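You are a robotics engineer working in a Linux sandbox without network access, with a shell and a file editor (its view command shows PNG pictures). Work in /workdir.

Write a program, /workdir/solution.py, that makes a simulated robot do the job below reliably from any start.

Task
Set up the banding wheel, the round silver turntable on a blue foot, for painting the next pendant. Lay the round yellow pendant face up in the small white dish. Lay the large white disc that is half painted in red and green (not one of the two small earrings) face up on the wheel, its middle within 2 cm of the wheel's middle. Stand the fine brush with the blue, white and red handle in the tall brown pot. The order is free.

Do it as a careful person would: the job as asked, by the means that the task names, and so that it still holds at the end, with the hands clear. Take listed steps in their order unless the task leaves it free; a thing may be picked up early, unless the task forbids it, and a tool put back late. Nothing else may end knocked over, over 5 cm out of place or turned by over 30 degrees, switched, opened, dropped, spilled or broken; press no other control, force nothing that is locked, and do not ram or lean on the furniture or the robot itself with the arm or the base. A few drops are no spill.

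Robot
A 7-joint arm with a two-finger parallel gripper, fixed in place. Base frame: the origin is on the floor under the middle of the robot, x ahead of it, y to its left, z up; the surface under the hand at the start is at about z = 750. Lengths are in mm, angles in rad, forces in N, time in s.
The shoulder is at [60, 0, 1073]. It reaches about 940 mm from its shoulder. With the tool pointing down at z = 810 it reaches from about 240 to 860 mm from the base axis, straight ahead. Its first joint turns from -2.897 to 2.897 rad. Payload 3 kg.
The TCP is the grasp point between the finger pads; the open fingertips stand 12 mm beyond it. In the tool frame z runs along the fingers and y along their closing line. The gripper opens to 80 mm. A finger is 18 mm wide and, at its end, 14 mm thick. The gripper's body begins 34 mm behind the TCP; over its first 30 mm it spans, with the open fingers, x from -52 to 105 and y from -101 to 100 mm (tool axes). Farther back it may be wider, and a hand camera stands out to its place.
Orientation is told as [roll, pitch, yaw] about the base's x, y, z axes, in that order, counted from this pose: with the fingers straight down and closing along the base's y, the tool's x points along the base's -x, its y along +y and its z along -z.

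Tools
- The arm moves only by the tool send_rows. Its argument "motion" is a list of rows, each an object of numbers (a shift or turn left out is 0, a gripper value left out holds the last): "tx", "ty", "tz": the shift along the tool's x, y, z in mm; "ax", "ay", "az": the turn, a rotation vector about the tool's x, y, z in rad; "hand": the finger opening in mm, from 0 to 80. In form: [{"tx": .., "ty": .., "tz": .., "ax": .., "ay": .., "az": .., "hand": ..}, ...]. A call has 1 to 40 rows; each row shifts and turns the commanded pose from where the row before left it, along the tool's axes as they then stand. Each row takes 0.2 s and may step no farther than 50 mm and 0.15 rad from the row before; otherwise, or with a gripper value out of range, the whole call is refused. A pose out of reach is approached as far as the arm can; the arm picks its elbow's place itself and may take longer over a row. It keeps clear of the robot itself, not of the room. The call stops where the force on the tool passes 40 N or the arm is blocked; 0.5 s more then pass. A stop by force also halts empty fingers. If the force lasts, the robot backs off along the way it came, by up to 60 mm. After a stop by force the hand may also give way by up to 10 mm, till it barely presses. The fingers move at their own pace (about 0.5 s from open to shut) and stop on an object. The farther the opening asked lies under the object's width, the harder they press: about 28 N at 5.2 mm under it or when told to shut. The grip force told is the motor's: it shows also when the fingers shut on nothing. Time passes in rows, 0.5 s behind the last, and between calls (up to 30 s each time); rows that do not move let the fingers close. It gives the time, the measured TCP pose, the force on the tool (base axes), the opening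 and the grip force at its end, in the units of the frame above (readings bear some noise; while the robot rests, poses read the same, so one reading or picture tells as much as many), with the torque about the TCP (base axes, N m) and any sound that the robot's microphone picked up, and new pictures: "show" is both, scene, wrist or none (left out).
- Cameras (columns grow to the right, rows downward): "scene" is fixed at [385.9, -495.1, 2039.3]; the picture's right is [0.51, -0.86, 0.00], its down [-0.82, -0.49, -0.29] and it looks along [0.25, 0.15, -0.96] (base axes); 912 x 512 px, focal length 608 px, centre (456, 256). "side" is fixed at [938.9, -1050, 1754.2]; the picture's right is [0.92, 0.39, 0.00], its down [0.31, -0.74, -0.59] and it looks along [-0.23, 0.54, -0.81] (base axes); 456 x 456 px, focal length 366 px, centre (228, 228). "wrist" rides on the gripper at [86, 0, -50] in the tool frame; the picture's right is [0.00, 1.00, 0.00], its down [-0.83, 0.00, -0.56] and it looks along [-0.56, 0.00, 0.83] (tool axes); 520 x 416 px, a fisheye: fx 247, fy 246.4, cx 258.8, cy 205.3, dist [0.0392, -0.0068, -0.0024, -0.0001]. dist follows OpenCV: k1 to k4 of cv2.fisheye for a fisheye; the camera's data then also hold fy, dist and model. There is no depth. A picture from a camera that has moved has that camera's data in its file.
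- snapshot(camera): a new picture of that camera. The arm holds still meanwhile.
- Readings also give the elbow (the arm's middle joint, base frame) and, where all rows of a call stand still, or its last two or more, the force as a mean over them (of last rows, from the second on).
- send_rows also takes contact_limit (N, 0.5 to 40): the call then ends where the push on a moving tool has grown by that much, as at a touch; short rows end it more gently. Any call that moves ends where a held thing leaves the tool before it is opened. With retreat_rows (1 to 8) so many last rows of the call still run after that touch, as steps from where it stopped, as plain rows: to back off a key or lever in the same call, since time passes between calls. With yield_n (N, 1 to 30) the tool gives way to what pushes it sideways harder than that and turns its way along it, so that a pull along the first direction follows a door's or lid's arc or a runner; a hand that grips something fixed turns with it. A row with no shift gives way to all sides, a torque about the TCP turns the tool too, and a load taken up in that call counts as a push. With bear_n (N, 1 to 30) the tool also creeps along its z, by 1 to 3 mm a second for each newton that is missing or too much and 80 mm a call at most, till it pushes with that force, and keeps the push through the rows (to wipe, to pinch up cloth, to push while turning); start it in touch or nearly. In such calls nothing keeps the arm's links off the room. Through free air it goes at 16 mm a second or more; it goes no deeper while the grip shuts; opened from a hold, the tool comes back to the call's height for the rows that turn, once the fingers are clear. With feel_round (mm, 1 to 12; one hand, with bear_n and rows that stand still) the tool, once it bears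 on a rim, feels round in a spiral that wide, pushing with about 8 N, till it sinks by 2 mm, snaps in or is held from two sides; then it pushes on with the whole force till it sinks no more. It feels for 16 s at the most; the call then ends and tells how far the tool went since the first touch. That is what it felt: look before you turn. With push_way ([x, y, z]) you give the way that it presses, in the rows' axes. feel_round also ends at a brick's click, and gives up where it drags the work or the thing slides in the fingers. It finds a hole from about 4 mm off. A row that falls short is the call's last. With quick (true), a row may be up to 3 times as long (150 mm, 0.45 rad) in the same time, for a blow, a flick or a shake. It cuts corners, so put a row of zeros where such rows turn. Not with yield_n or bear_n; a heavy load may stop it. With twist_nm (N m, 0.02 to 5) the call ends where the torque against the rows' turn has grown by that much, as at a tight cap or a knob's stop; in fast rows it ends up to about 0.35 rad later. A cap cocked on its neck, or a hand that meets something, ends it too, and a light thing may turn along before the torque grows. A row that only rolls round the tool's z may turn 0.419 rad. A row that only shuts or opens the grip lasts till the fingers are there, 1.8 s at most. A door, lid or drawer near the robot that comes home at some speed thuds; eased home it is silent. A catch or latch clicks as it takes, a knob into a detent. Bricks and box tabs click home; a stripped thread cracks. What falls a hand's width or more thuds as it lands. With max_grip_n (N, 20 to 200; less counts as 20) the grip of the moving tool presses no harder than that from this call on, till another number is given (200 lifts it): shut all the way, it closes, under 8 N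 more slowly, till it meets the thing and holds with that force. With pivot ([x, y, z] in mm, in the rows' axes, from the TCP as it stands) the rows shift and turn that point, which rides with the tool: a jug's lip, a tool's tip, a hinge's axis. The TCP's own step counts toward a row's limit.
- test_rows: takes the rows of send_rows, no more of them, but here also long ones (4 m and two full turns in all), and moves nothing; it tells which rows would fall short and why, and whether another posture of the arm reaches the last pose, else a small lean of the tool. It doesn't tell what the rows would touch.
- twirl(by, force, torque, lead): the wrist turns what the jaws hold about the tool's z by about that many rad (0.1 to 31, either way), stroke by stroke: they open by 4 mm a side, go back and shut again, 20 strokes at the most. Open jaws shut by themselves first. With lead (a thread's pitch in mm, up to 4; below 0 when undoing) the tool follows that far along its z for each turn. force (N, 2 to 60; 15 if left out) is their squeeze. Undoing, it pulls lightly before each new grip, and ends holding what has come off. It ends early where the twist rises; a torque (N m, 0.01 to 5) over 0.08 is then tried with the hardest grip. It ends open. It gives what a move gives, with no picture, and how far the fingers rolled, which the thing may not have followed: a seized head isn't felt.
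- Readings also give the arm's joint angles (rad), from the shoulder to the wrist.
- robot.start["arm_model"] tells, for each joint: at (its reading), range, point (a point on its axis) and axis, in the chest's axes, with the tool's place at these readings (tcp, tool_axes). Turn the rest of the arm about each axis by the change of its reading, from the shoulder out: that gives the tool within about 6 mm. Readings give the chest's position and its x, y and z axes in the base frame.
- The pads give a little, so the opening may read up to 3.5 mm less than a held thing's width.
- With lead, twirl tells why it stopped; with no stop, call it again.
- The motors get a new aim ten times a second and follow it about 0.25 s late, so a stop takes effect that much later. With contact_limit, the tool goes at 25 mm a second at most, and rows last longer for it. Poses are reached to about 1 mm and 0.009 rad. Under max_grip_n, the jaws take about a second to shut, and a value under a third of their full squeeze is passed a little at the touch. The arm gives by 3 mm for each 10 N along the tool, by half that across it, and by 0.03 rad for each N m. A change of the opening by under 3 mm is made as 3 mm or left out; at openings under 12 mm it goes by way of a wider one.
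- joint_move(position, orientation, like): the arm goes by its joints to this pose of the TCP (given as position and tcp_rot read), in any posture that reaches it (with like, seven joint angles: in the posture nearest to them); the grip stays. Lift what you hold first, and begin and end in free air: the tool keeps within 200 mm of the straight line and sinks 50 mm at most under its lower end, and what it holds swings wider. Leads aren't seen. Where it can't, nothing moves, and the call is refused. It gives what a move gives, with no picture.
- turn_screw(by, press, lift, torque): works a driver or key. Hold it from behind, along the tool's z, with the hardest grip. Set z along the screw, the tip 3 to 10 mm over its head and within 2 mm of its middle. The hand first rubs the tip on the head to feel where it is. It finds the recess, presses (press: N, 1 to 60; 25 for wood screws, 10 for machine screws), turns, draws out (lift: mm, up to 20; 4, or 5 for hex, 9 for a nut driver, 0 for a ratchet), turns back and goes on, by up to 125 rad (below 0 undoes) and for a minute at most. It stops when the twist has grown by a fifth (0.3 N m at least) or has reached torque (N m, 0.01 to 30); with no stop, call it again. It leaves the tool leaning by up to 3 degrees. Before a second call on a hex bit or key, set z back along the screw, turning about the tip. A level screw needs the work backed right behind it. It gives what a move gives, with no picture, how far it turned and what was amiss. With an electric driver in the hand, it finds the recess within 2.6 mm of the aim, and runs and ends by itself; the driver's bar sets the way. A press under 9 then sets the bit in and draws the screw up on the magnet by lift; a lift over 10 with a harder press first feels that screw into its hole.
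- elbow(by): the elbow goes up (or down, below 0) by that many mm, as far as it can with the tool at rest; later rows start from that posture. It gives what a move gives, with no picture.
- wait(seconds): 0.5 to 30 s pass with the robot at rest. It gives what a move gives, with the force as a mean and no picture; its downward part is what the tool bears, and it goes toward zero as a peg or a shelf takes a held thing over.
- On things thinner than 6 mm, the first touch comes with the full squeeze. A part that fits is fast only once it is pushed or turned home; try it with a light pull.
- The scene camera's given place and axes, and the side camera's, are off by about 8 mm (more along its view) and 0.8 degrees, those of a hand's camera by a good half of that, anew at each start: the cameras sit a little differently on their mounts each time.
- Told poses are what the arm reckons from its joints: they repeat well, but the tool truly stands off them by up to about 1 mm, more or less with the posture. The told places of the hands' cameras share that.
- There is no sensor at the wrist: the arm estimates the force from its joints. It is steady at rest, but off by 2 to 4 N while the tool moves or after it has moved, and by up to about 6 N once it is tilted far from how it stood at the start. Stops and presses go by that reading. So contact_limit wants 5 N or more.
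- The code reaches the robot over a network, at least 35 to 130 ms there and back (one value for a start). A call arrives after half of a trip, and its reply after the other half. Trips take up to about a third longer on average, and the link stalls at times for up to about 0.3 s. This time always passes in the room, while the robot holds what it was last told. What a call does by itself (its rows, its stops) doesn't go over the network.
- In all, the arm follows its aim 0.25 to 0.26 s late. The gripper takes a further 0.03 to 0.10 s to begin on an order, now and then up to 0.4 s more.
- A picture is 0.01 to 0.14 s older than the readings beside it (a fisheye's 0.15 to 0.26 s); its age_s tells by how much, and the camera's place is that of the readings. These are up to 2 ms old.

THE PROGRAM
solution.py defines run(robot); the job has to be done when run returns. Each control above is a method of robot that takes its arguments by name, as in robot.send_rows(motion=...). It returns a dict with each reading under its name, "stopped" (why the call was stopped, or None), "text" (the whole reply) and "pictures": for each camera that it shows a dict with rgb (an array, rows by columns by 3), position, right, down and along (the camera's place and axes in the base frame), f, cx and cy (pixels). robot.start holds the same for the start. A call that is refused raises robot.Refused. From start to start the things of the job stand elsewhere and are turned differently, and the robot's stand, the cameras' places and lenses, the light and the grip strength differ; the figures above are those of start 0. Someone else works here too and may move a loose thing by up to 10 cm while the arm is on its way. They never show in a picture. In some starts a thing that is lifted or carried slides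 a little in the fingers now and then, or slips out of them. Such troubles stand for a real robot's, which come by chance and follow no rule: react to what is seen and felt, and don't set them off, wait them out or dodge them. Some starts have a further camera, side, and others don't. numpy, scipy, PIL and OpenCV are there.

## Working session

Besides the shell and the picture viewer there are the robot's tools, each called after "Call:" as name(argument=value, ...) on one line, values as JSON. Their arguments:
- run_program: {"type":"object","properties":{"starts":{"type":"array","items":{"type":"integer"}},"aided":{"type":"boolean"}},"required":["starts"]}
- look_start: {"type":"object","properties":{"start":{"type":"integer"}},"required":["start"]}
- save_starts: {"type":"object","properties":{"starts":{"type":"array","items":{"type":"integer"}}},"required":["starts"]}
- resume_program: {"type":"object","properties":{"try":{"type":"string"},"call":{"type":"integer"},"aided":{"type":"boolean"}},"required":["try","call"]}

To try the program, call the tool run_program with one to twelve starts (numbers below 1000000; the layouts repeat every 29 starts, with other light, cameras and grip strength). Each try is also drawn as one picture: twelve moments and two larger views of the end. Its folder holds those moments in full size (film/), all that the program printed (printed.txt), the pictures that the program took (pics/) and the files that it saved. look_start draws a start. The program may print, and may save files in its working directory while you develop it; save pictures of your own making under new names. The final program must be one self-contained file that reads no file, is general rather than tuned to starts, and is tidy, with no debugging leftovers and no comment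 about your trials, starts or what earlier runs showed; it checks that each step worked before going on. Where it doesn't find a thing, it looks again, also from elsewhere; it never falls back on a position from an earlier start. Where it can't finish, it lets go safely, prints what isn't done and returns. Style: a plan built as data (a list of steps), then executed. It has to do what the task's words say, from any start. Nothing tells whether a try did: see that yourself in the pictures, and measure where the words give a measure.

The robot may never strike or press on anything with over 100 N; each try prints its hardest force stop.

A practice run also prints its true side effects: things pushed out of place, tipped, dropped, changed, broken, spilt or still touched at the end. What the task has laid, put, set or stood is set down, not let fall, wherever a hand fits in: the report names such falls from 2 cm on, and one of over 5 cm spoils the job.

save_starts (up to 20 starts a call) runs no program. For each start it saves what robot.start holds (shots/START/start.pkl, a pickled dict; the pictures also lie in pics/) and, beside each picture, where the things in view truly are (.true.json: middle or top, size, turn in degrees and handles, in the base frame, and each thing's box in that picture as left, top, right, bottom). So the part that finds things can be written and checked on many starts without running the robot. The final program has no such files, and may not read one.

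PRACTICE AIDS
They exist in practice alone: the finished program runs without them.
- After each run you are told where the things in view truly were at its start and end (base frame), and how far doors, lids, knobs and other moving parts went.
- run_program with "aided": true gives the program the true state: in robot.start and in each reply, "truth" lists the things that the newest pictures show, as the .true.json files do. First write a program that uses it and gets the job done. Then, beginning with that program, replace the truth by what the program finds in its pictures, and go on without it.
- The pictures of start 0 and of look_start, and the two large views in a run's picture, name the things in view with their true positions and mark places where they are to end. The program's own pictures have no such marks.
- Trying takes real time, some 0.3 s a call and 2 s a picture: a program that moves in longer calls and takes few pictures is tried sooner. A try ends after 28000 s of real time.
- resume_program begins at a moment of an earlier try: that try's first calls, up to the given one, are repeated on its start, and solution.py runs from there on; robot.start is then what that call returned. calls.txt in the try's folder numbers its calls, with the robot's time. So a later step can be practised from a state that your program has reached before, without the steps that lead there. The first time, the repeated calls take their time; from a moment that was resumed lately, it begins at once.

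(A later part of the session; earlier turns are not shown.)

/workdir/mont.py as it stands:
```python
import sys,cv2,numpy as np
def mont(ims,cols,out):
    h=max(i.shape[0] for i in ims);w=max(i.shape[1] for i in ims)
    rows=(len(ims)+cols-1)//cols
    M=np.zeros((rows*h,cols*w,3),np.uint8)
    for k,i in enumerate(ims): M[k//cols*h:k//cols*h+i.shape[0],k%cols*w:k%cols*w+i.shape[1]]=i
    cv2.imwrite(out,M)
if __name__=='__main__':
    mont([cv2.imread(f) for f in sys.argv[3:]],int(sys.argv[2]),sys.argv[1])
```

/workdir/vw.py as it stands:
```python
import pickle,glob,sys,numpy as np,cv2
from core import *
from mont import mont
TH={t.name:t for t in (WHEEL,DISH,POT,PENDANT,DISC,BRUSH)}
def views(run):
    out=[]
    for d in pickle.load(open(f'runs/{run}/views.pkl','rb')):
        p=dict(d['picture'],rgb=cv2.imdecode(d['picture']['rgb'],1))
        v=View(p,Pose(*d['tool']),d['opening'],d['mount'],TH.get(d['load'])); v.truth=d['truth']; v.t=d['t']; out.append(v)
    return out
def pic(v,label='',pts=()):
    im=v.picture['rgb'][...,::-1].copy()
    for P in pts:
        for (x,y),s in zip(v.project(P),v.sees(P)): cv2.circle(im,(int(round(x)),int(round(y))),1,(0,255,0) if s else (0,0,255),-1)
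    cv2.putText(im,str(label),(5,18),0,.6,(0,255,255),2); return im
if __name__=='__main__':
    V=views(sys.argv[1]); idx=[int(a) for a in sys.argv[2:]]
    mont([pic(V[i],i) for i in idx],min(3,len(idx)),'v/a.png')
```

```bash
cd /workdir; grep -E "CHOOSE the brush|guard|PRINT|^  t [0-9.]+ 3 " runs/061_start160/log.txt | cut -c1-170 | head -30; grep -n "spot fine" runs/061_start160/log.txt | head -16;  grep -h "^  t [0-9.]* 3 " runs/05[89]*/log.txt | awk '{for(i=1;i<=NF;i++) if($i=="w" && $(i+1)<10) print $(i+1)}' | sort -n | tr '\n' ' '; python3 vw.py 061_start160 0 4 5
```

```text
CHOOSE the brush cost 99.3 rank 0 [907. 146. 765.] [152.  25.] stretch 718 (20.480625000000003, 79, 0.43, True, 0.0)
  t 184.7 16 guard [906.4 146.3 800.4] [152.  25.] w 17.2 0.0 F [-0.4, 0.9, -0.2]   q3 -0.01
  t 189.3 15 guard [906.6 145.5 764.1] [152.  24.] w 17.2 0.1 F [-1.3, 0.2, 1.0] stopped in row 15: touch   q3 -0.005
  t 190.6 3  [906.6 145.5 764.3] [152.  24.] w 1.8 36.2 F [-1.1, 0.5, -0.1]   q3 -0.005
PRINT Again (stand the fine brush in the pot): the fingers closed to 2 mm, which is not the fine brush
CHOOSE the brush cost 125.4 rank 0 [907. 146. 765.] [151.  25.] stretch 719 (20.480625000000003, 79, 0.43, True, 0.0)
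  t 226.6 16 guard [906.8 146.4 799.9] [151.  25.] w 17.2 0.1 F [-1.8, -0.6, -0.1]   q3 -0.037
  t 231.4 15 guard [906.6 146.3 764.3] [152.  24.] w 17.2 0.0 F [-3.3, 0.3, 1.6] stopped in row 15: touch   q3 -0.033
  t 232.6 3  [906.8 146.1 764.5] [152.  24.] w 1.8 36.1 F [-2.8, -0.1, 1.4]   q3 -0.033
PRINT Again (stand the fine brush in the pot): the fingers closed to 2 mm, which is not the fine brush
CHOOSE the brush cost 148.9 rank 0 [907. 147. 765.] [165.  25.] stretch 713 (70.480625, 79, 0.43, True, 0.25)
  t 268.7 16 guard [907.1 147.8 800.3] [165.  24.] w 16.6 0.1 F [-1.4, 0.2, 0.8]   q3 0.077
  t 273.6 15 guard [907.4 147.7 764.4] [165.  25.] w 16.6 0.0 F [-0.4, 1.0, 0.8] stopped in row 15: touch   q3 0.073
  t 275.2 3  [907.5 147.8 766.9] [165.  25.] w 0.0 27.9 F [-1.7, 0.5, 5.1]   q3 0.068
PRINT Again (stand the fine brush in the pot): the fingers closed to 0 mm, which is not the fine brush
CHOOSE the brush cost 124.2 rank 0 [910. 154. 765.] [175.  29.] stretch 707 (70.900625, 79, 0.5, True, 0.25)
  t 313.2 16 guard [909.5 153.8 800. ] [175.  29.] w 17.2 0.1 F [-0.5, 0.3, -0.7]   q3 0.12
  t 318.0 15 guard [909.9 154.4 764.6] [175.  29.] w 17.2 0.1 F [-0.9, 0.1, 0.5] stopped in row 15: touch   q3 0.12
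  t 319.4 3  [910.3 154.6 766.9] [175.  29.] w 0.0 26.1 F [-1.1, 1.5, 3.0]   q3 0.122
PRINT Again (stand the fine brush in the pot): the fingers closed to 0 mm, which is not the fine brush
CHOOSE the brush cost 155.8 rank 0 [911. 144. 765.] [175.  29.] stretch 707 (70.900625, 79, 0.5, True, 0.25)
  t 357.9 17 guard [910.  144.7 799.7] [175.  29.] w 17.6 0.1 F [-0.8, -0.4, 0.0]   q3 -0.119
  t 362.8 15 guard [911.8 144.8 764.2] [175.  29.] w 17.4 0.0 F [-0.8, -1.0, 1.5] stopped in row 15: touch   q3 -0.11
  t 363.8 3  [913.  145.3 767.4] [175.  29.] w 0.0 0.1 F [-1.1, -0.5, 3.5] stopped in row 2: the force on the tool passed its limit at   q3 -0.108
PRINT Again (stand the fine brush in the pot): the fingers closed to 0 mm, which is not the fine brush
CHOOSE the brush cost 148.9 rank 0 [913. 134. 765.] [162.  25.] stretch 718 (20.480625000000003, 79, 0.43, True, 0.0)
  t 400.5 17 guard [912.5 133.5 798.2] [162.  25.] w 17.2 0.1 F [-0.5, -0.1, 0.8]   q3 -0.613
  t 405.1 15 guard [912.6 134.6 764.3] [162.  25.] w 17.2 0.0 F [-0.8, 0.4, 1.5] stopped in row 15: touch   q3 -0.6
  t 406.7 3  [912.6 134.5 764.3] [162.  25.] w 1.8 35.7 F [-0.8, 0.2, 1.5]   q3 -0.6
PRINT Again (stand the fine brush in the pot): the fingers closed to 2 mm, which is not the fine brush
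3: spot fine brush (array([982.9, 121.7, 752.5]), 0.22, '', '')
6: spot fine brush (array([982.4, 121.3, 752.5]), 0.24, '', '')
7: spot fine brush (array([982.6, 121.1, 752.5]), 0.24, '', '')
10: spot fine brush (array([980.8, 117.1, 752.5]), 0.2, '', '')
13: spot fine brush (array([978.1, 124.7, 752.5]), 0.21, '', '')
20: spot fine brush (array([975.3, 121.9, 752.5]), 0.48, '', '')
30: spot fine brush (array([982.7, 120.9, 752.5]), 0.24, '', '')
31: spot fine brush (array([982.8, 121. , 752.5]), 0.24, '', '')
34: spot fine brush (array([981. , 117. , 752.5]), 0.21, '', '')
37: spot fine brush (array([977.9, 125.1, 752.5]), 0.16, '', '')
44: spot fine brush (array([975.3, 121.6, 752.5]), 0.48, '', '')
54: spot fine brush (array([982.7, 121.6, 752.5]), 0.24, '', '')
55: spot fine brush (array([982.7, 121.3, 752.5]), 0.24, '', '')
58: spot fine brush (array([980.6, 117.7, 752.5]), 0.2, '', '')
61: spot fine brush (array([978.2, 125. , 752.5]), 0.17, '', '')
68: spot fine brush (array([975.3, 121.9, 752.5]), 0.48, '', '')
3.1 3.1 3.1 3.2 3.2 3.2 3.2 3.2 3.2 3.3 3.3 3.3 3.3 3.4 3.4 3.4 3.4 3.4 3.4 3.5 3.5 3.5 3.6 3.6 3.8 3.8 4.0 4.2 4.2 4.3 4.3 
```

View /workdir/v/a.png

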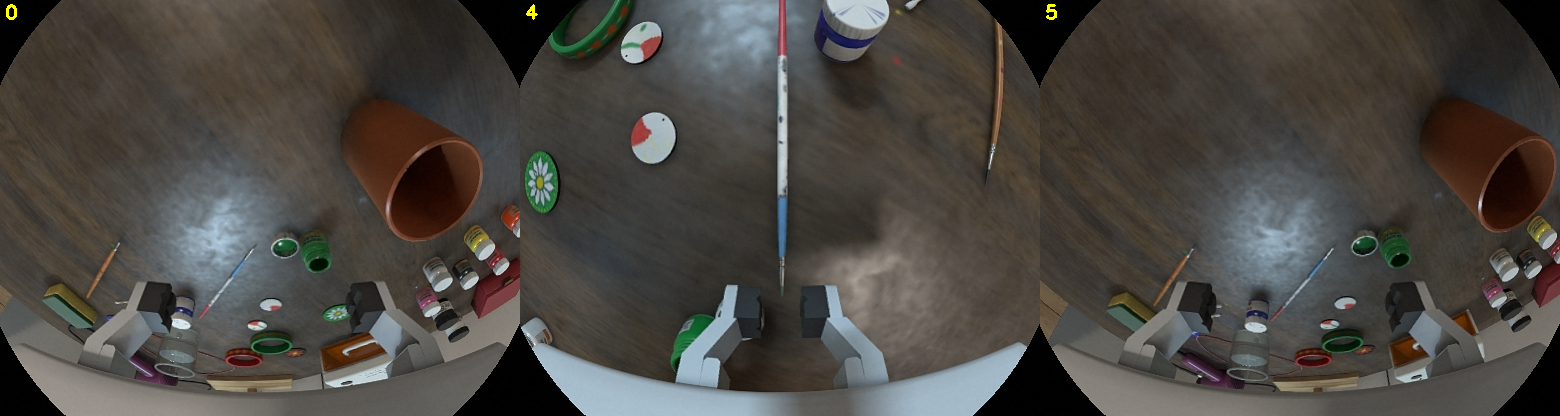

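```bash
cd /workdir && ls && ls src && cat mk.sh && wc -l src/*.py && grep -n "skew" src/*.py
```

```text
an.py
core.py
core_old.py
dev.py
ds.py
e1.py
e2.py
e3.py
e4.py
e5.py
ed.py
exp1.py
exp10.py
exp11.py
exp12.py
exp13.py
exp14.py
exp2.py
exp3.py
exp4.py
exp5.py
exp6.py
exp7.py
exp8.py
exp9.py
geo.py
held.pkl
ik.py
lib0.py
mk.sh
mont.py
pics
potviews.pkl
runs
shots
solution.py
src
src_v1
src_v2
start0
t1.py
t10.py
t11.py
t12.py
t13.py
t14.py
t15.py
t16.py
t17.py
t18.py
t19.py
t2.py
t20.py
t21.py
t22.py
t23.pkl
t23.py
t24.py
t25.py
t26.py
t27.py
t28.py
t29.py
t3.py
t30.py
t4.py
t40.py
t41.py
t42.py
t43.py
t44.py
t45.py
t5.py
t6.py
t7.py
t8.py
t9.py
tab.py
there.pkl
v
vw.py
a_head.py
b_vision.py
c_pose.py
d_brush.py
e_clutter.py
f_arm.py
g_bench.py
h_job.py
cat src/a_head.py src/c_pose.py src/b_vision.py $(ls src/[d-y]_*.py 2>/dev/null) > core.py
if [ "$1" = dev ]; then cat core.py dev.py > solution.py; fi
if [ "$1" = final ]; then cp core.py solution.py; fi
   63 src/a_head.py
  351 src/b_vision.py
   48 src/c_pose.py
  156 src/d_brush.py
   48 src/e_clutter.py
  157 src/f_arm.py
  252 src/g_bench.py
  354 src/h_job.py
 1429 total
src/h_job.py:22:def brush_pinch(brush, place, tilt, reverse=False, skew=0.0):
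src/h_job.py:25:    yaw = wrap(angle_of(brush.along if reverse else -brush.along) + skew, bearing(point) - 2.35)
src/h_job.py:29:# Grips on the brush as (cost, place, tilt, reverse, skew). Only those near the ferrule let the handle reach the
src/h_job.py:33:SHIFTING_GRIPS = [(14 + (place / 40) ** 2 + 6 * abs(tilt) + 200 * abs(skew), place, tilt, reverse, skew)
src/h_job.py:35:                  for reverse in (False, True) for skew in (0.0, -0.25, 0.25)]
```

```bash
cd /workdir && cat src/a_head.py src/c_pose.py src/b_vision.py
```

```text
"""Sets up the banding wheel for the next pendant.

The yellow pendant goes into the white dish, the half-painted disc onto the middle of the wheel, and the
fine brush, bristles up, into the brown pot. Lengths are in mm, angles in rad, positions in the base frame.
"""
from dataclasses import dataclass, replace
from functools import cached_property
from itertools import islice, product
from typing import Callable

import cv2
import numpy as np
from scipy.optimize import least_squares
from scipy.spatial.transform import Rotation

TABLE = 750.0
SHOULDER = np.array([60.0, 0.0, 1073.0])
UP = np.array([0.0, 0.0, 1.0])
NIP = np.array([0.0, 0.0, 10.0])    # where the fingertips hold a thin thing, in the tool's frame


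class Trouble(Exception):
    """Something did not go as expected; the step is begun anew."""


class Missing(Trouble):
    """A thing was searched for all over the table, in vain."""


# ---------------------------------------------------------------------------------------------- geometry

def heading(angle):
    """Level unit vector(s) at that angle from the base's x."""
    angle = np.asarray(angle, float)
    return np.stack([np.cos(angle), np.sin(angle), np.zeros_like(angle)], -1)


def unit(vectors):
    return vectors / (np.linalg.norm(vectors, axis=-1, keepdims=True) + 1e-9)


def angle_of(vector):
    return float(np.arctan2(vector[1], vector[0]))


def wrap(angle, low=-np.pi):
    return (angle - low) % (2 * np.pi) + low


def at_height(point, z):
    return np.array([point[0], point[1], z], float)


def apart(a, b):
    """Level distance between two points."""
    return float(np.hypot(a[0] - b[0], a[1] - b[1]))


def bearing(point):
    """Direction of a point as seen from the shoulder."""
    return angle_of(point - SHOULDER)


@dataclass(frozen=True)
class Pose:
    """A pose of the tool. At yaw 0 the camera is on the robot's side of the hand; tilt above 0 raises it."""
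    point: np.ndarray
    yaw: float
    tilt: float = 0.0
    roll: float = 0.0

    @property
    def angles(self):
        return np.array([self.yaw, self.tilt, self.roll])

    @cached_property
    def axes(self):
        return Rotation.from_euler("ZYX", [self.yaw, np.pi + self.tilt, self.roll]).as_matrix()

    def to_base(self, points):
        return self.point + np.asarray(points) @ self.axes.T

    def to_tool(self, points):
        return (points - self.point) @ self.axes

    def shifted(self, shift):
        return Pose(self.point + shift, *self.angles)

    def raised_to(self, z):
        return self.shifted(UP * (z - self.point[2]))

    def toward(self, other, share):
        return Pose(self.point + share * (other.point - self.point),
                    *(self.angles + share * (other.angles - self.angles)))

    def poses_to(self, other):
        return [self.toward(other, share) for share in np.linspace(0, 1, 9)]

    def drawn_in(self, reach):
        """This pose, moved toward the robot till it is no farther out than reach."""
        return self.shifted(-heading(bearing(self.point)) * max(0.0, apart(self.point, SHOULDER) - reach))

    def is_near(self, other):
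        return np.linalg.norm(self.point - other.point) < 4 and np.abs(self.axes - other.axes).max() < 0.02

    @staticmethod
    def from_axes(point, axes):
        yaw, tilt, roll = Rotation.from_matrix(np.diag([-1.0, 1.0, -1.0]) @ axes).as_euler("ZYX")
        return Pose(np.array(point, float), -yaw, tilt, roll)


# ----------------------------------------------------------------------------------------------- pictures

class View:
    """A picture with its camera. A wrist picture also knows the hand and its load, which hide part of it."""

    def __init__(self, picture, tool=None, opening=80.0, mount_error=np.zeros(6), load=None):
        self.picture, self.tool, self.opening, self.load = picture, tool, opening, load
        self.origin = np.array(picture["position"], float)
        self.axes = np.array([picture["right"], picture["down"], picture["along"]], float).T
        if tool is not None:
            self.origin = self.origin + tool.axes @ mount_error[:3]
            self.axes = Rotation.from_rotvec(tool.axes @ mount_error[3:]).as_matrix() @ self.axes
        self.focus = np.array([picture["f"], picture.get("fy", picture["f"])])
        self.centre = np.array([picture["cx"], picture["cy"]])
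        self.fisheye = picture.get("model") == "fisheye"

    @cached_property
    def rgb(self):
        """The picture with its colour cast taken out and its middling grey at 100."""
        rgb = self.picture["rgb"].astype(np.float32)
        plain = rgb[::4, ::4].reshape(-1, 3)
        return rgb * (100 / np.median(plain[plain.sum(1) > 45], 0))

    def bend(self, angle):
        return angle * np.polyval([*self.picture["dist"][::-1], 1.0], angle ** 2)

    def project(self, points):
        local = (points - self.origin) @ self.axes
        across, depth = local[..., :2], local[..., 2:]
        if not self.fisheye:
            return self.centre + self.focus * across / np.maximum(depth, 1.0)
        off = np.linalg.norm(across, axis=-1, keepdims=True) + 1e-9
        return self.centre + self.focus * self.bend(np.minimum(np.arctan2(off, depth), 1.5)) * across / off

    def on_level(self, pixels, z):
        """Where the rays through these pixels meet the level z."""
        across = (pixels - self.centre) / self.focus
        if self.fisheye:
            off = np.linalg.norm(across, axis=-1, keepdims=True) + 1e-9
            angles = np.linspace(0, 1.4, 300)
            across = across / off * np.tan(np.interp(off, self.bend(angles), angles))
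        rays = across @ self.axes[:, :2].T + self.axes[:, 2]
        return self.origin + rays * (z - self.origin[2]) / rays[..., 2:]

    def sample(self, points, image=None):
        pixels = self.project(points).astype(np.float32)
        grid = pixels.reshape(-1, pixels.shape[-2], 2)
        values = cv2.remap(self.rgb if image is None else image, grid, None, cv2.INTER_LINEAR,
                           borderMode=cv2.BORDER_REPLICATE)
        return values.reshape(points.shape[:-1] + values.shape[2:])

    def sees(self, points):
        """Which points lie in the picture and are not hidden by the hand."""
        pixels = self.project(points)
        seen = ((pixels > 2) & (pixels < np.array(self.picture["rgb"].shape[1::-1]) - 3)).all(-1)
        if self.tool is None:
            return seen
        seen &= np.linalg.norm((pixels - self.centre) / self.focus, axis=-1) < 1.08
        eye = self.tool.to_tool(self.origin)
        rays = self.tool.to_tool(points) - eye
        for x in (10.0, -10.0):
            crossing = eye + rays * (x - eye[0]) / np.minimum(rays[..., :1], -1e-3)
            beyond_pad, z = np.abs(crossing[..., 1]) - self.opening / 2, crossing[..., 2]
            seen &= ~((z < 15) & (beyond_pad > np.where(z < -6, 2 - z / 2, -2)) & (beyond_pad < 32))
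        if isinstance(self.load, Round):
            crossing = eye + rays * (NIP[2] - eye[2]) / np.maximum(rays[..., 2:], 1e-3)
            seen &= np.linalg.norm(crossing[..., :2], axis=-1) > self.load.radius + 6
        return seen & ~behind_gripper(rays)


def behind_gripper(rays):
    """Which rays from the wrist camera (in the tool's axes) end on the gripper's body."""
    return rays[..., 2] < -0.29 * rays[..., 0]


def level_grid(centre, half, step):
    """A square of points on the level of centre, indexed [x, y]."""
    offsets = np.arange(-half, half + step / 2, step)
    return centre + np.stack([*np.meshgrid(offsets, offsets, indexing="ij"), np.zeros((len(offsets),) * 2)], -1)


def tint(rgb, strong, weak):
    """By what share the weakest of the strong channels stands over the strongest of the weak ones."""
    return (rgb[..., strong].min(-1) - rgb[..., weak].max(-1)) / (rgb.max(-1) + 25)


def red(rgb):
    return tint(rgb, [0], [1, 2])


def green(rgb):
    return tint(rgb, [1], [0, 2])


def blue(rgb):
    return tint(rgb, [2], [0])


def yellow(rgb):
    return tint(rgb, [0, 1], [2])


def light(rgb):
    return 0.5 * np.log((rgb.max(-1) + 25) / 125)


def white(rgb):
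    return light(rgb.min(-1, keepdims=True))


def pink(rgb):
    return rgb @ [0.5, -1.0, 0.5] / (rgb.max(-1) + 25)


def off_grey(rgb):
    """How far a colour is toward green or pink, which neither the wood nor a tint of the light makes."""
    return np.abs(pink(rgb))


def painted(rgb):
    """White or coloured paint, as against the dark table and the bluish silver of the wheel."""
    return light(rgb) - 0.7 * np.maximum(blue(rgb), 0) + 1.5 * off_grey(rgb)


def tan(rgb):
    """Bare light wood, as of the blanks and of the pendants' backs."""
    return light(rgb) - blue(rgb)


def pale(rgb):
    """White or silver; against the brown table it comes out somewhat blue."""
    return (light(rgb) > 0) & (off_grey(rgb) < 0.1) & (blue(rgb) > -0.12) & (blue(rgb) < 0.48)


# ------------------------------------------------------------------------------------------- round things

@dataclass(frozen=True)
class Round:
    """A round thing: its size, what sets it off against its ground, and a test of the colours on its top."""
    name: str
    radius: float
    height: float
    stands_out: Callable
    looks_right: Callable
    wall: float = 0.0
    foot_radius: float = 0.0
    size_slack: float = 0.09

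    @property
    def back(self):
        """A pendant lying face down, which only its size tells from the blanks."""
        return replace(self, stands_out=tan, looks_right=is_bare, size_slack=0.015)

    @property
    def opening(self):
        return min(80.0, 2 * self.radius + 18)

    @property
    def grip_widths(self):
        return 2 * self.radius - 4.5, 2 * self.radius + 2

    def footprint(self, sighting, margin):
        return sighting.centre + (self.radius + margin) * AROUND

    def find(self, view, around, half):
        return find_round(view, self, around, half)


def is_wheel(rgb, ring):
    return np.mean(pale(rgb[ring > 0.5])) > 0.6


def is_dish(rgb, ring):
    return np.mean(pale(rgb[ring > 0.75])) > 0.6


def is_pot(rgb, ring):
    wall = rgb[ring > 0.8]
    return (np.median(red(wall)) > 0.17 and np.median(yellow(wall)) > 0.02
            and np.percentile(light(rgb), 15) < -0.1)


def is_pendant(rgb, ring):
    return np.mean((yellow(rgb) > 0.38) & (np.abs(tint(rgb, [0], [1])) < 0.25)) > 0.7


def is_disc(rgb, ring):
    primer = np.median(rgb.reshape(-1, 3), 0)
    paint = rgb * (200 / primer)
    return pale(primer) and 0.04 < np.mean(red(paint) > 0.2) < 0.3 and 0.015 < np.mean(green(paint) > 0.05) < 0.3


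def is_bare(rgb, ring):
    return np.mean((yellow(rgb) > 0.04) & (yellow(rgb) < 0.3) & (off_grey(rgb) < 0.1) & (tan(rgb) > 0.15)) > 0.85


WHEEL = Round("banding wheel", 75.0, 54.0, light, is_wheel, size_slack=0.17)
DISH = Round("white dish", 44.0, 26.0, light, is_dish)
POT = Round("brown pot", 36.0, 95.0, red, is_pot, wall=95.0, foot_radius=33.0)
PENDANT = Round("yellow pendant", 28.0, 3.0, yellow, is_pendant)
DISC = Round("half-painted disc", 33.0, 3.0, painted, is_disc)
FLOOR = 4.0    # height of the floor inside the dish and the pot
LEVEL = (0.0, 0.0, 0.0)    # the tip, as a rotation vector, of a thing that lies flat
AROUND = heading(np.linspace(0, 2 * np.pi, 72, endpoint=False))


@dataclass
class Sighting:
    """Where a thing was seen: the middle of its top (or of the brush), and how well the picture fitted."""
    centre: np.ndarray
    quality: float
    edge: np.ndarray = None
    along: np.ndarray = None
    face_up: bool = True
    tip: tuple = LEVEL


def best_of(sightings):
    return max(filter(None, sightings), key=lambda sighting: sighting.quality, default=None)


def outline(view, thing, centre, spokes):
    """The thing's silhouette, drawn in the plane of its top: one point for each spoke."""
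    rim = centre + thing.radius * spokes
    if not thing.wall:
        return rim
    drop = view.origin[2] - centre[2]
    foot = centre - thing.wall * UP + thing.foot_radius * spokes
    foot = view.origin + (foot - view.origin) * drop / (drop + thing.wall)
    return np.where((((foot - rim) * spokes).sum(1) > 0)[:, None], foot, rim)


def fit_round(view, thing, centre, tip=LEVEL):
    """Fits the thing's silhouette to the edges in the picture, starting from centre."""
    blur = max(1.0, np.linalg.norm(centre - view.origin) / view.focus[0])
    plane, swell = Rotation.from_rotvec(tip), 0.0
    spokes = plane.apply(AROUND)
    for reach in (8.0, 5.0, 3.0):
        offsets = np.arange(-reach - 2 * blur, reach + 2 * blur, blur / 3)
        line = outline(view, thing, centre, spokes)
        points = line[:, None] + spokes[:, None] * (offsets + swell)[:, None]
        profile = cv2.GaussianBlur(thing.stands_out(view.sample(points)), (7, 1), 1.2)
        fall = profile[:, :-6] - profile[:, 6:]
        place = offsets[3:-3][fall.argmax(1)] + swell
        seen = view.sees(points[:, [0, -1]]).all(1)
        sharp = seen & (fall.max(1) > 0.05)
        if sharp.sum() < 20:
            return None
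        model = np.c_[AROUND[:, :2], np.ones(len(AROUND))]
        shift = least_squares(lambda s: [*(model[sharp] @ s - place[sharp]), *[0.15 * s[2]] * 20],
                              [0, 0, swell], loss="cauchy", f_scale=0.6 * blur).x
        centre, swell = centre + plane.apply([*shift[:2], 0]), shift[2]
    fits = sharp & (np.abs(model @ shift - place) < 0.5 + 0.7 * blur)
    rings = np.sqrt(np.linspace(0.02, 0.85, 14))
    top = centre + spokes[:, None] * (rings * (thing.radius + swell))[:, None]
    top_seen = view.sees(top)
    if (abs(swell) > thing.size_slack * thing.radius + 0.5 * blur or fits.sum() < max(26, 0.6 * seen.sum())
            or top_seen[:, -1].sum() < 8
            or not thing.looks_right(view.sample(top)[top_seen], np.broadcast_to(rings, top.shape[:2])[top_seen])):
        return None
    quality = fits.mean() - abs(swell) / thing.radius
    return Sighting(centre, quality, edge=view.project((line + spokes * place[:, None])[fits]), tip=tip)


def find_round(view, thing, around, half):
    """All sightings of the thing within half of around, which lies on the level of its top; the best first."""
    step = 2.0 if half < 250 else 3.0
    grid = level_grid(around, half + thing.radius, step)
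    score = cv2.GaussianBlur(thing.stands_out(view.sample(grid)), (0, 0), 0.7)
    score[~view.sees(grid)] = np.nan
    pad = int(thing.radius / step) + 6
    score = np.pad(score, pad, constant_values=np.nan)

    def shifted(offset):
        i, j = pad + np.rint(offset[:2] / step).astype(int)
        return score[i:i + grid.shape[0], j:j + grid.shape[1]]

    gap = 3 + 0.04 * thing.radius
    votes = sum(np.nan_to_num(np.clip(shifted(way * (thing.radius - gap)) - shifted(way * (thing.radius + gap)),
                                      -0.05, 0.12)) for way in AROUND[::2]) / (36 * 0.12)
    votes = cv2.GaussianBlur(votes, (0, 0), 1.0)
    found = []
    for _ in range(12):
        peak = np.unravel_index(votes.argmax(), votes.shape)
        if votes[peak] < 0.25:
            break
        found.append(fit_round(view, thing, grid[peak]))
        votes[np.linalg.norm(grid - grid[peak], axis=-1) < 0.7 * thing.radius] = 0
    return sorted(filter(None, found), key=lambda sighting: -sighting.quality)


def fit_leaning(views, thing, seed):
    """Fits a pendant, seen about in line with seed, that has one edge on the table and leans on something."""
    images = [cv2.GaussianBlur(thing.stands_out(view.rgb), (0, 0), 0.8) for view in views]
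    eye = np.mean([view.origin for view in views], 0)
    middle, tip = seed, np.zeros(3)
    for step, count in ((1.0, 6), (0.5, 2), (0.25, 2), (0.12, 2)):
        square = level_grid(np.zeros(3), count * step, step).reshape(-1, 3)
        middles, tips = middle + 3 * square, tip + 0.22 * square
        tips = tips[np.linalg.norm(tips, axis=1) < 1.45]
        heights = TABLE + thing.height + thing.radius * np.sin(np.linalg.norm(tips, axis=1))
        centres = eye + ((heights - eye[2]) / (seed[2] - eye[2]))[:, None, None] * (middles - eye)
        spokes = np.einsum("tij,sj->tsi", Rotation.from_rotvec(tips).as_matrix(), AROUND[::3])
        inside, outside = (centres[:, :, None] + (thing.radius + side * (1 + 2 * step)) * spokes[:, None]
                           for side in (-1, 1))
        contrast = sum(np.clip(view.sample(inside, image) - view.sample(outside, image), -0.05, 0.35).sum(-1)
                       for view, image in zip(views, images))
        best_tip, best_middle = np.unravel_index(contrast.argmax(), contrast.shape)
        middle, tip, centre = middles[best_middle], tips[best_tip], centres[best_tip, best_middle]
    return best_of(fit_round(view, thing, centre, tip) for view in views)


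def find_leaning(view, thing, around, half):
    """All sightings of the leaning pendant within half of around."""
    grid = level_grid(at_height(around, TABLE + 12), half, 3.0)
    score = thing.stands_out(view.sample(grid))
    blobs = (cv2.GaussianBlur(score, (0, 0), 5) - cv2.GaussianBlur(score, (0, 0), 10)) * view.sees(grid)
    found = []
    for _ in range(6):
        seed = grid[np.unravel_index(blobs.argmax(), blobs.shape)]
        found.append(fit_leaning([view], thing, seed))
        blobs[np.linalg.norm(grid - seed, axis=-1) < 0.7 * thing.radius] = 0
    return list(filter(None, found))


def rim_is_there(view, thing, centre):
    """Whether what a close view shows of a pale rim is where it should be."""
    across = centre + AROUND[:, None] * (thing.radius + np.array([-4.0, -2.5, -1.0, 0.5, 8.0]))[:, None]
    shade = light(view.sample(across))[view.sees(across).all(1)]
    return len(shade) < 5 or np.mean(shade[:, :-1].max(1) - shade[:, -1] > 0.05) > 0.55


def pot_is_there(view, centre):
    """Whether what shows of the pot's mouth past the fingers is brown or dark."""
    mouth = centre + AROUND[:, None] * np.arange(9, 31, 3)[:, None]
    rgb = view.sample(mouth)[view.sees(mouth) & (np.abs(view.tool.to_tool(mouth)[..., 1]) > 6)]
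    return len(rgb) < 5 or np.mean((red(rgb) > 0.2) | (light(rgb) < -0.4)) > 0.7


def fit_mount(views, edges, centre):
    """The wrist camera's mounting error that makes the wheel's edge one and the same circle in all views."""
    def misfit(unknown):
        middle = centre + [*unknown[6:], 0]
        off = [np.linalg.norm(View(view.picture, view.tool, mount_error=unknown[:6]).on_level(edge, centre[2])
                              - middle, axis=1) - WHEEL.radius for view, edge in zip(views, edges)]
        return np.concatenate([*off, unknown[:3] / 10, unknown[3:6] / 0.01])

    fit = least_squares(misfit, np.zeros(8), loss="soft_l1", x_scale=[1, 1, 1, 0.01, 0.01, 0.01, 1, 1])
    return fit.x[:6], centre + [*fit.x[6:], 0], float(np.sqrt(np.mean(fit.fun[:-6] ** 2)))
```

```bash
cd /workdir && cat src/d_brush.py src/e_clutter.py src/f_arm.py
```

```text
# ---------------------------------------------------------------------------------------------- the brush

@dataclass(frozen=True)
class Rod:
    """The brush. Places on it are counted from its middle toward the bristles."""
    name: str = "fine brush"
    half_length: float = 95.0
    height: float = 2.5
    opening: float = 17.0
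    grip_widths: tuple = (1.8, 8.0)

    def footprint(self, sighting, margin):
        places, sides = np.meshgrid(np.linspace(-1, 1, 31) * (self.half_length + margin), [-margin, 0, margin])
        return (sighting.centre + np.outer(places, sighting.along) + np.outer(sides, np.cross(UP, sighting.along)))

    def find(self, view, around, half):
        return find_brush(view, around, half)


BRUSH = Rod()
RED_BAND, WHITE_BAND, BLUE_BAND = BANDS = (pink, -95, -47), (light, -47, 32), (blue, 32, 67)


def band_strip(view, band, centre, along, across):
    """A band's colour at the places of it that the view shows (rows), at these offsets to its left (columns)."""
    colour, first, last = band
    places = np.arange(first + 3, last - 2, 1.0)
    middle = centre + places[:, None] * along
    seen = view.sees(middle)
    strip = cv2.blur(colour(view.sample(middle[:, None] + across[:, None] * np.cross(UP, along))), (1, 7))
    return places[seen], strip[seen]


def band_contrast(view, band, centre, along):
    """How well the band stands out as a thin line over most of its length; None if it is out of sight."""
    places, strip = band_strip(view, band, centre, along, np.arange(-7.0, 8.0))
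    if len(places) < 12:
        return None
    return np.percentile(strip[:, 6:9].max(1) - np.maximum(strip[:, :3].min(1), strip[:, -3:].min(1)), 35)


def fit_brush(view, centre, along):
    """Fits the brush's line to its red and blue bands, and its place on that line to their ends."""
    across = np.arange(-12, 12.1, 0.5)
    for _ in range(3):
        marks = []
        for band in (RED_BAND, BLUE_BAND):
            places, strip = band_strip(view, band, centre, along, across)
            if len(places) < 12:
                return None
            profile = np.convolve(np.median(strip, 0), np.hanning(9), "same")
            ridge = profile[14:-14] - np.maximum(profile[4:-24], profile[24:-4])
            marks.append((places.mean(), across[14:-14][ridge.argmax()]))
        slope, side = np.polyfit(*np.transpose(marks), 1)
        centre, along = centre + side * np.cross(UP, along), heading(angle_of(along) + slope)
        places = np.arange(-125, 100, 0.5)
        line = view.sample(centre + places[:, None] * along)
        shifts, match = np.arange(-20, 20, 0.5), 0
        for colour, first, last in (RED_BAND, BLUE_BAND):
            total = np.cumsum(colour(line))
            for end, sign in ((first, 1), (last, -1)):
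                before, at, after = (np.interp(end + shifts + step, places, total) for step in (-8, 0, 8))
                match = match + sign * (after - 2 * at + before)
        centre = centre + shifts[match.argmax()] * along
    on_red, on_white, on_blue = (band_contrast(view, band, centre, along) or 0.0 for band in BANDS)
    quality = min(2 * on_red - 0.05, on_blue, 4 * on_white + 0.2)
    return Sighting(centre, quality, along=along) if quality > 0.07 else None


def find_brush(view, around, half):
    """All sightings of the lying brush within half of around; the best first."""
    step = 1.5 if half < 250 else 2.0
    grid = level_grid(around, half + BRUSH.half_length, step)
    rgb, seen = view.sample(grid), view.sees(grid)
    wide = cv2.getStructuringElement(cv2.MORPH_ELLIPSE, (7, 7))
    thin = {colour: seen * np.minimum(cv2.morphologyEx(cv2.GaussianBlur(colour(rgb), (0, 0), 0.7),
                                                       cv2.MORPH_TOPHAT, wide), 0.15)
            for colour, _, _ in BANDS}
    seeds = np.argwhere((thin[blue] > 0.04) & (thin[blue] == cv2.dilate(thin[blue], np.ones((2, 2)))))
    seeds = seeds[np.argsort(-thin[blue][tuple(seeds.T)])[:3000]]
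    if not len(seeds):
        return []
    ways = heading(np.radians(np.arange(0, 360, 1.5)))
    seed_place = np.mean(BLUE_BAND[1:])

    def strength(colour, first, last):
        cells = [(seeds[:, None] + ways[:, :2] * (place - seed_place) / step).astype(np.float32)
                 for place in np.linspace(first + 4, last - 4, 6)]
        values = [cv2.remap(thin[colour], cell[..., 1], cell[..., 0], cv2.INTER_LINEAR) for cell in cells]
        return (np.mean(values, 0) + np.min(values, 0)) / 2

    score = np.minimum(1.5 * strength(*RED_BAND), strength(*BLUE_BAND)) * (0.03 + strength(*WHITE_BAND))
    found = []
    for _ in range(8):
        seed, way = np.unravel_index(score.argmax(), score.shape)
        found.append(fit_brush(view, grid[tuple(seeds[seed])] - seed_place * ways[way], ways[way]))
        score[np.linalg.norm(seeds - seeds[seed], axis=1) * step < 30] = 0
    return sorted(filter(None, found), key=lambda sighting: -sighting.quality)


class HeldBrush:
    """How the brush sits in the fingers: held near a place on it, with its bristles toward the camera.

    Its droop is the angle, from the tool's -x toward its z, at which the handle leaves the fingers. The brush can
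    swing there, so each view adds to a belief over all droops, in which a change of droop has its price.
    """
    MARKS = ((*RED_BAND, 4), (*WHITE_BAND, 1), (*BLUE_BAND, 1), (lambda rgb: -pink(rgb), 84, 96, 1))
    SWING_PRICE = 40.0

    def __init__(self, place, droop):
        self.place = place
        self.droops = np.arange(droop, 1.5, 0.017)
        self.belief = -self.SWING_PRICE * (self.droops > droop)

    @property
    def droop(self):
        return self.droops[self.belief.argmax()]

    @property
    def end(self):
        """Where the end of the handle is, in the tool's frame."""
        return NIP + (BRUSH.half_length + self.place) * np.array([-np.cos(self.droop), 0, np.sin(self.droop)])

    def watch(self, view):
        slides, places = np.arange(-24, 19, 3.0), np.arange(-95, 95.1, 2.5)
        to_bristles = np.stack([np.cos(self.droops), 0 * self.droops, -np.sin(self.droops)], -1)
        axis = NIP + to_bristles[:, None, None] * (places - self.place - slides[:, None])[..., None]
        pixels = view.project(view.tool.to_base(axis))
        weight = np.minimum(np.linalg.norm(np.gradient(pixels, axis=2), axis=-1), 4.0)
        weight *= ~behind_gripper(axis - view.tool.to_tool(view.origin))
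        matches = []
        for aside in (-1.0, 0.0, 1.0):
            middle, left, right = (view.sample(view.tool.to_base(axis + [0, aside + y, 0])) for y in (0, -4.5, 4.5))
            match = -0.14 * (slides + 2) ** 2
            for colour, first, last, worth in self.MARKS:
                ridge = colour(middle) - np.maximum(colour(left), colour(right))
                evidence = (np.clip(ridge / 0.04, 0, 2.9) - 1) * weight
                match = match + worth * evidence[..., (places >= first) & (places < last)].sum(2)
            matches.append(match.max(1))
        self.belief = np.maximum(self.belief, self.belief.max() - self.SWING_PRICE) + np.max(matches, 0)


def brush_stands_in(view, pot):
    """Whether the brush's white and blue bands show on some line from the pot's floor over its rim."""
    foot = at_height(pot, TABLE + FLOOR)[None, None] + 27 * AROUND[::2, None]
    along = unit(pot + 28 * heading(np.linspace(0, 2 * np.pi, 144)) - foot)
    across = unit(np.cross(along, pot - view.origin))
    contrasts = []
    for colour, first, last in ((white, -10, WHITE_BAND[2]), BLUE_BAND):
        places = BRUSH.half_length + np.linspace(first + 6, last - 6, 6)
        line = foot[:, :, None] + along[:, :, None] * places[:, None]
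        middle, left, right = (colour(view.sample(line + across[:, :, None] * side)) for side in (0, -6, 6))
        contrasts.append(np.median(middle - np.maximum(left, right), -1))
    return np.min(contrasts, 0).max() > 0.18


# ------------------------------------------------------------------------------------------------ clutter

def covered(view):
    """1 at the pixels that show something else than bare table."""
    rgb = cv2.GaussianBlur(view.rgb, (0, 0), 1.0)
    dark_line = cv2.dilate(cv2.morphologyEx(light(rgb), cv2.MORPH_BLACKHAT, np.ones((13, 13))), np.ones((5, 5)))
    mask = ((off_grey(rgb) > 0.06) | (np.abs(blue(rgb)) > 0.3) | (light(rgb) > 0.2) | (tan(rgb) > 0.24)
            | (dark_line > 0.1))
    return cv2.morphologyEx(mask.astype(np.float32), cv2.MORPH_CLOSE, np.ones((5, 5)))


class Clutter:
    """Where something stands around a thing: at the points through which no view sees bare table."""

    def __init__(self, views, without):
        self.views = views
        self.masks = [cv2.fillConvexPoly(covered(view), cv2.convexHull(np.int32(np.rint(view.project(without)))), 0)
                      for view in views]

    def at(self, points):
        """1 where a point is taken or was not seen, 0 where it is free."""
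        return np.min([np.where(view.sees(points), view.sample(points, mask), 1.0)
                       for view, mask in zip(self.views, self.masks)], 0)


class Chart:
    """How crowded each part of the table is, from 0 to 1, by the sharp edges in the wrist views so far."""
    STEP = 5.0
    GRID = level_grid(at_height(SHOULDER, TABLE + 2), 1100, STEP)

    def __init__(self):
        self.seen, self.taken, self.crowding = np.zeros((3, *self.GRID.shape[:2]))

    def add(self, view):
        rgb = cv2.GaussianBlur(view.rgb, (0, 0), 1.0)
        edges = np.maximum(*(cv2.morphologyEx(shade, cv2.MORPH_GRADIENT, np.ones((5, 5)))
                             for shade in (light(rgb), 2 * pink(rgb))))
        near = np.linalg.norm(self.GRID - view.origin, axis=-1) < 380
        points = self.GRID[near]
        weight = view.sees(points) * (200 / np.linalg.norm(points - view.origin, axis=1)) ** 3
        self.seen[near] += weight
        self.taken[near] += weight * view.sample(points, np.float32(edges > 0.14))
        share = np.where(self.seen > 0, self.taken > 0.4 * self.seen, 0.04)
        self.crowding = np.minimum(cv2.GaussianBlur(share, (0, 0), 25 / self.STEP) / 0.12, 1.0)

    def at(self, points):
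        cells = np.rint((points - self.GRID[0, 0]) / self.STEP).astype(int)
        return self.crowding[cells[..., 0], cells[..., 1]]
# ------------------------------------------------------------------------------------------------ the arm

def box_surface(xs, ys, zs):
    """Points about 9 mm apart on the faces of a box."""
    ticks = [np.linspace(low, high, int((high - low) / 9) + 2) for low, high in (xs, ys, zs)]
    points = np.stack(np.meshgrid(*ticks), -1).reshape(-1, 3)
    return points[((points == points.min(0)) | (points == points.max(0))).any(1)]


HAND_BODY = np.vstack([box_surface((-32, 32), (-102, 102), (-106, -34)),
                       box_surface((-52, -32), (-22, 22), (-80, -34)),
                       box_surface((32, 105), (-18, 18), (-70, -34))])
WRIST_DRUM = np.vstack([radius * AROUND[::6] + place * UP
                        for radius, place in (*product([56], range(-60, 91, 25)), (48, 110), (30, 125))])


def fingers(opening):
    one = np.vstack([box_surface((-9, 9), (opening / 2, opening / 2 + 14), (-6, 12)),
                     box_surface((-9, 9), (opening / 2, opening / 2 + 28), (-34, -14))])
    return np.vstack([one, one * [1, -1, 1]])


def wrist_at(pose):
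    """The middle of the wrist: 207 mm behind the TCP and 88 mm off the tool's axis, toward the shoulder."""
    return pose.to_base([*(88 * unit(pose.to_tool(SHOULDER)[:2])), -207])


def stretch(pose):
    return float(np.linalg.norm(wrist_at(pose) - SHOULDER))


def wrist_housing(pose):
    """Points on the wrist's housing, a drum that stands out farther to the left, and on the forearm behind it."""
    wrist, down = wrist_at(pose), pose.axes[:, 2]
    outward, left = unit(wrist - SHOULDER), unit(np.cross(wrist - SHOULDER, down))
    drum = wrist + WRIST_DRUM @ np.array([down, np.cross(left, down), left])
    return np.vstack([drum, drum - 50 * outward + 10 * UP])


def rows_along(path):
    """The rows that lead from each pose to the next."""
    steps = ([*here.to_tool(there.point), *Rotation.from_matrix(here.axes.T @ there.axes).as_rotvec()]
             for here, there in zip(path, path[1:]))
    return [dict(zip(("tx", "ty", "tz", "ax", "ay", "az"), map(float, step))) for step in steps]


class Slip(Trouble):
    def __init__(self, thing):
        super().__init__(f"the {thing.name} left the fingers")
        self.thing = thing


class Arm:
    """Moves the tool through poses, and knows what the fingers hold."""

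    def __init__(self, robot):
        self.robot = robot
        self.reading = robot.start
        self.load = None

    @property
    def pose(self):
        turn = Rotation.from_euler("xyz", self.reading["tcp_rot"]).as_matrix()
        pose = Pose.from_axes(self.reading["position"], turn @ np.diag([-1.0, 1.0, -1.0]))
        return Pose(pose.point, wrap(pose.yaw, bearing(pose.point) - 2.35), pose.tilt, pose.roll)

    @property
    def opening(self):
        return self.reading["width"]

    @property
    def is_twisted(self):
        """Whether the elbow has drifted far round to one side, which costs reach."""
        return abs(self.reading["joint angles"][2]) > 1.1

    def untwist(self):
        """Takes the posture that the arm began in; the tool has to be near where it began."""
        start = self.robot.start
        self.reading = self.robot.joint_move(position=list(start["position"]), orientation=list(start["tcp_rot"]),
                                             like=list(start["joint angles"]))

    def path(self, goals, paces, turn_pace=0.1, ramp=()):
        """Poses that lead through the goals, each at its pace in mm a row; ramp eases every start and stop."""
        path = [self.pose]
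        for goal, pace in zip(goals, np.broadcast_to(paces, len(goals))):
            here = path[-1]
            span = max(np.linalg.norm(goal.point - here.point) / pace,
                       np.linalg.norm(goal.angles - here.angles) / turn_pace)
            steps = np.array([*ramp, *[1.0] * (int(max(0, span - 2 * sum(ramp))) + 1), *ramp[::-1]])
            path += [here.toward(goal, share) for share in np.cumsum(steps) / steps.sum()]
        return path

    def free_path(self, *goals):
        return self.path(goals, *((25, 0.1) if self.load else (40, 0.13)), ramp=(0.25, 0.6))

    def can_follow(self, *goals):
        return "every row is in reach" in self.robot.test_rows(motion=rows_along(self.path(goals, 120, 0.35)))

    def send(self, rows, **options):
        """Runs the rows; tells whether they ran to their end."""
        self.reading = self.robot.send_rows(motion=rows, **options)
        if self.load and not self.grips(self.load):
            lost = self.load
            self.set_fingers(min(self.opening + 10, 80))
            raise Slip(lost)
        return not self.reading["stopped"]

    def grips(self, thing):
        narrowest, widest = thing.grip_widths
        return narrowest < self.opening < widest

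    def move(self, *goals):
        """Goes through the goals in free air."""
        self.follow(self.free_path(*goals))

    def follow(self, path):
        rows = rows_along(path)
        for first in range(0, len(rows), 40):
            if not self.send(rows[first:first + 40]):
                raise Trouble(f"the arm stopped: {self.reading['stopped']}")

    def lower(self, pose, beyond=0.0):
        """Feels its way down to the pose, and so much beyond; returns how far above the pose it came to rest.

        The force reading jumps when a move begins, so an early touch counts once it is felt twice at one height.
        """
        gap = np.inf
        for _ in range(6):
            near = [pose.shifted(6 * UP)] if beyond and self.pose.point[2] > pose.point[2] + 8 else []
            paces = [*[5.0] * len(near), 1.2 if beyond else 5.0]
            rows = rows_along(self.path([*near, pose.shifted(-beyond * UP)], paces))
            arrived = self.send(rows[:40], contact_limit=6) and len(rows) <= 40
            before, gap = gap, self.pose.point[2] - pose.point[2]
            if arrived or gap < 1.5 or before - gap < 1.5:
                break
        if arrived and gap + beyond > 1.5:
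            self.send(rows_along(self.path([self.pose.shifted((gap + beyond) * UP)], 5.0)))    # takes the pressure off
        return gap

    def set_fingers(self, opening):
        self.load = None
        if abs(opening - self.opening) > 2:
            self.send([{"hand": float(opening)}])

    def grip(self, thing):
        self.send([{"hand": thing.grip_widths[1] + 4}, {"hand": 0.0}, {}], max_grip_n=200)
        if not self.grips(thing):
            width = self.opening
            self.set_fingers(thing.opening)
            raise Trouble(f"the fingers closed to {width:.0f} mm, which is not the {thing.name}")
        self.load = thing

    def picture(self):
        self.send([{}], show="wrist")
        return self.reading["pictures"]["wrist"]
```

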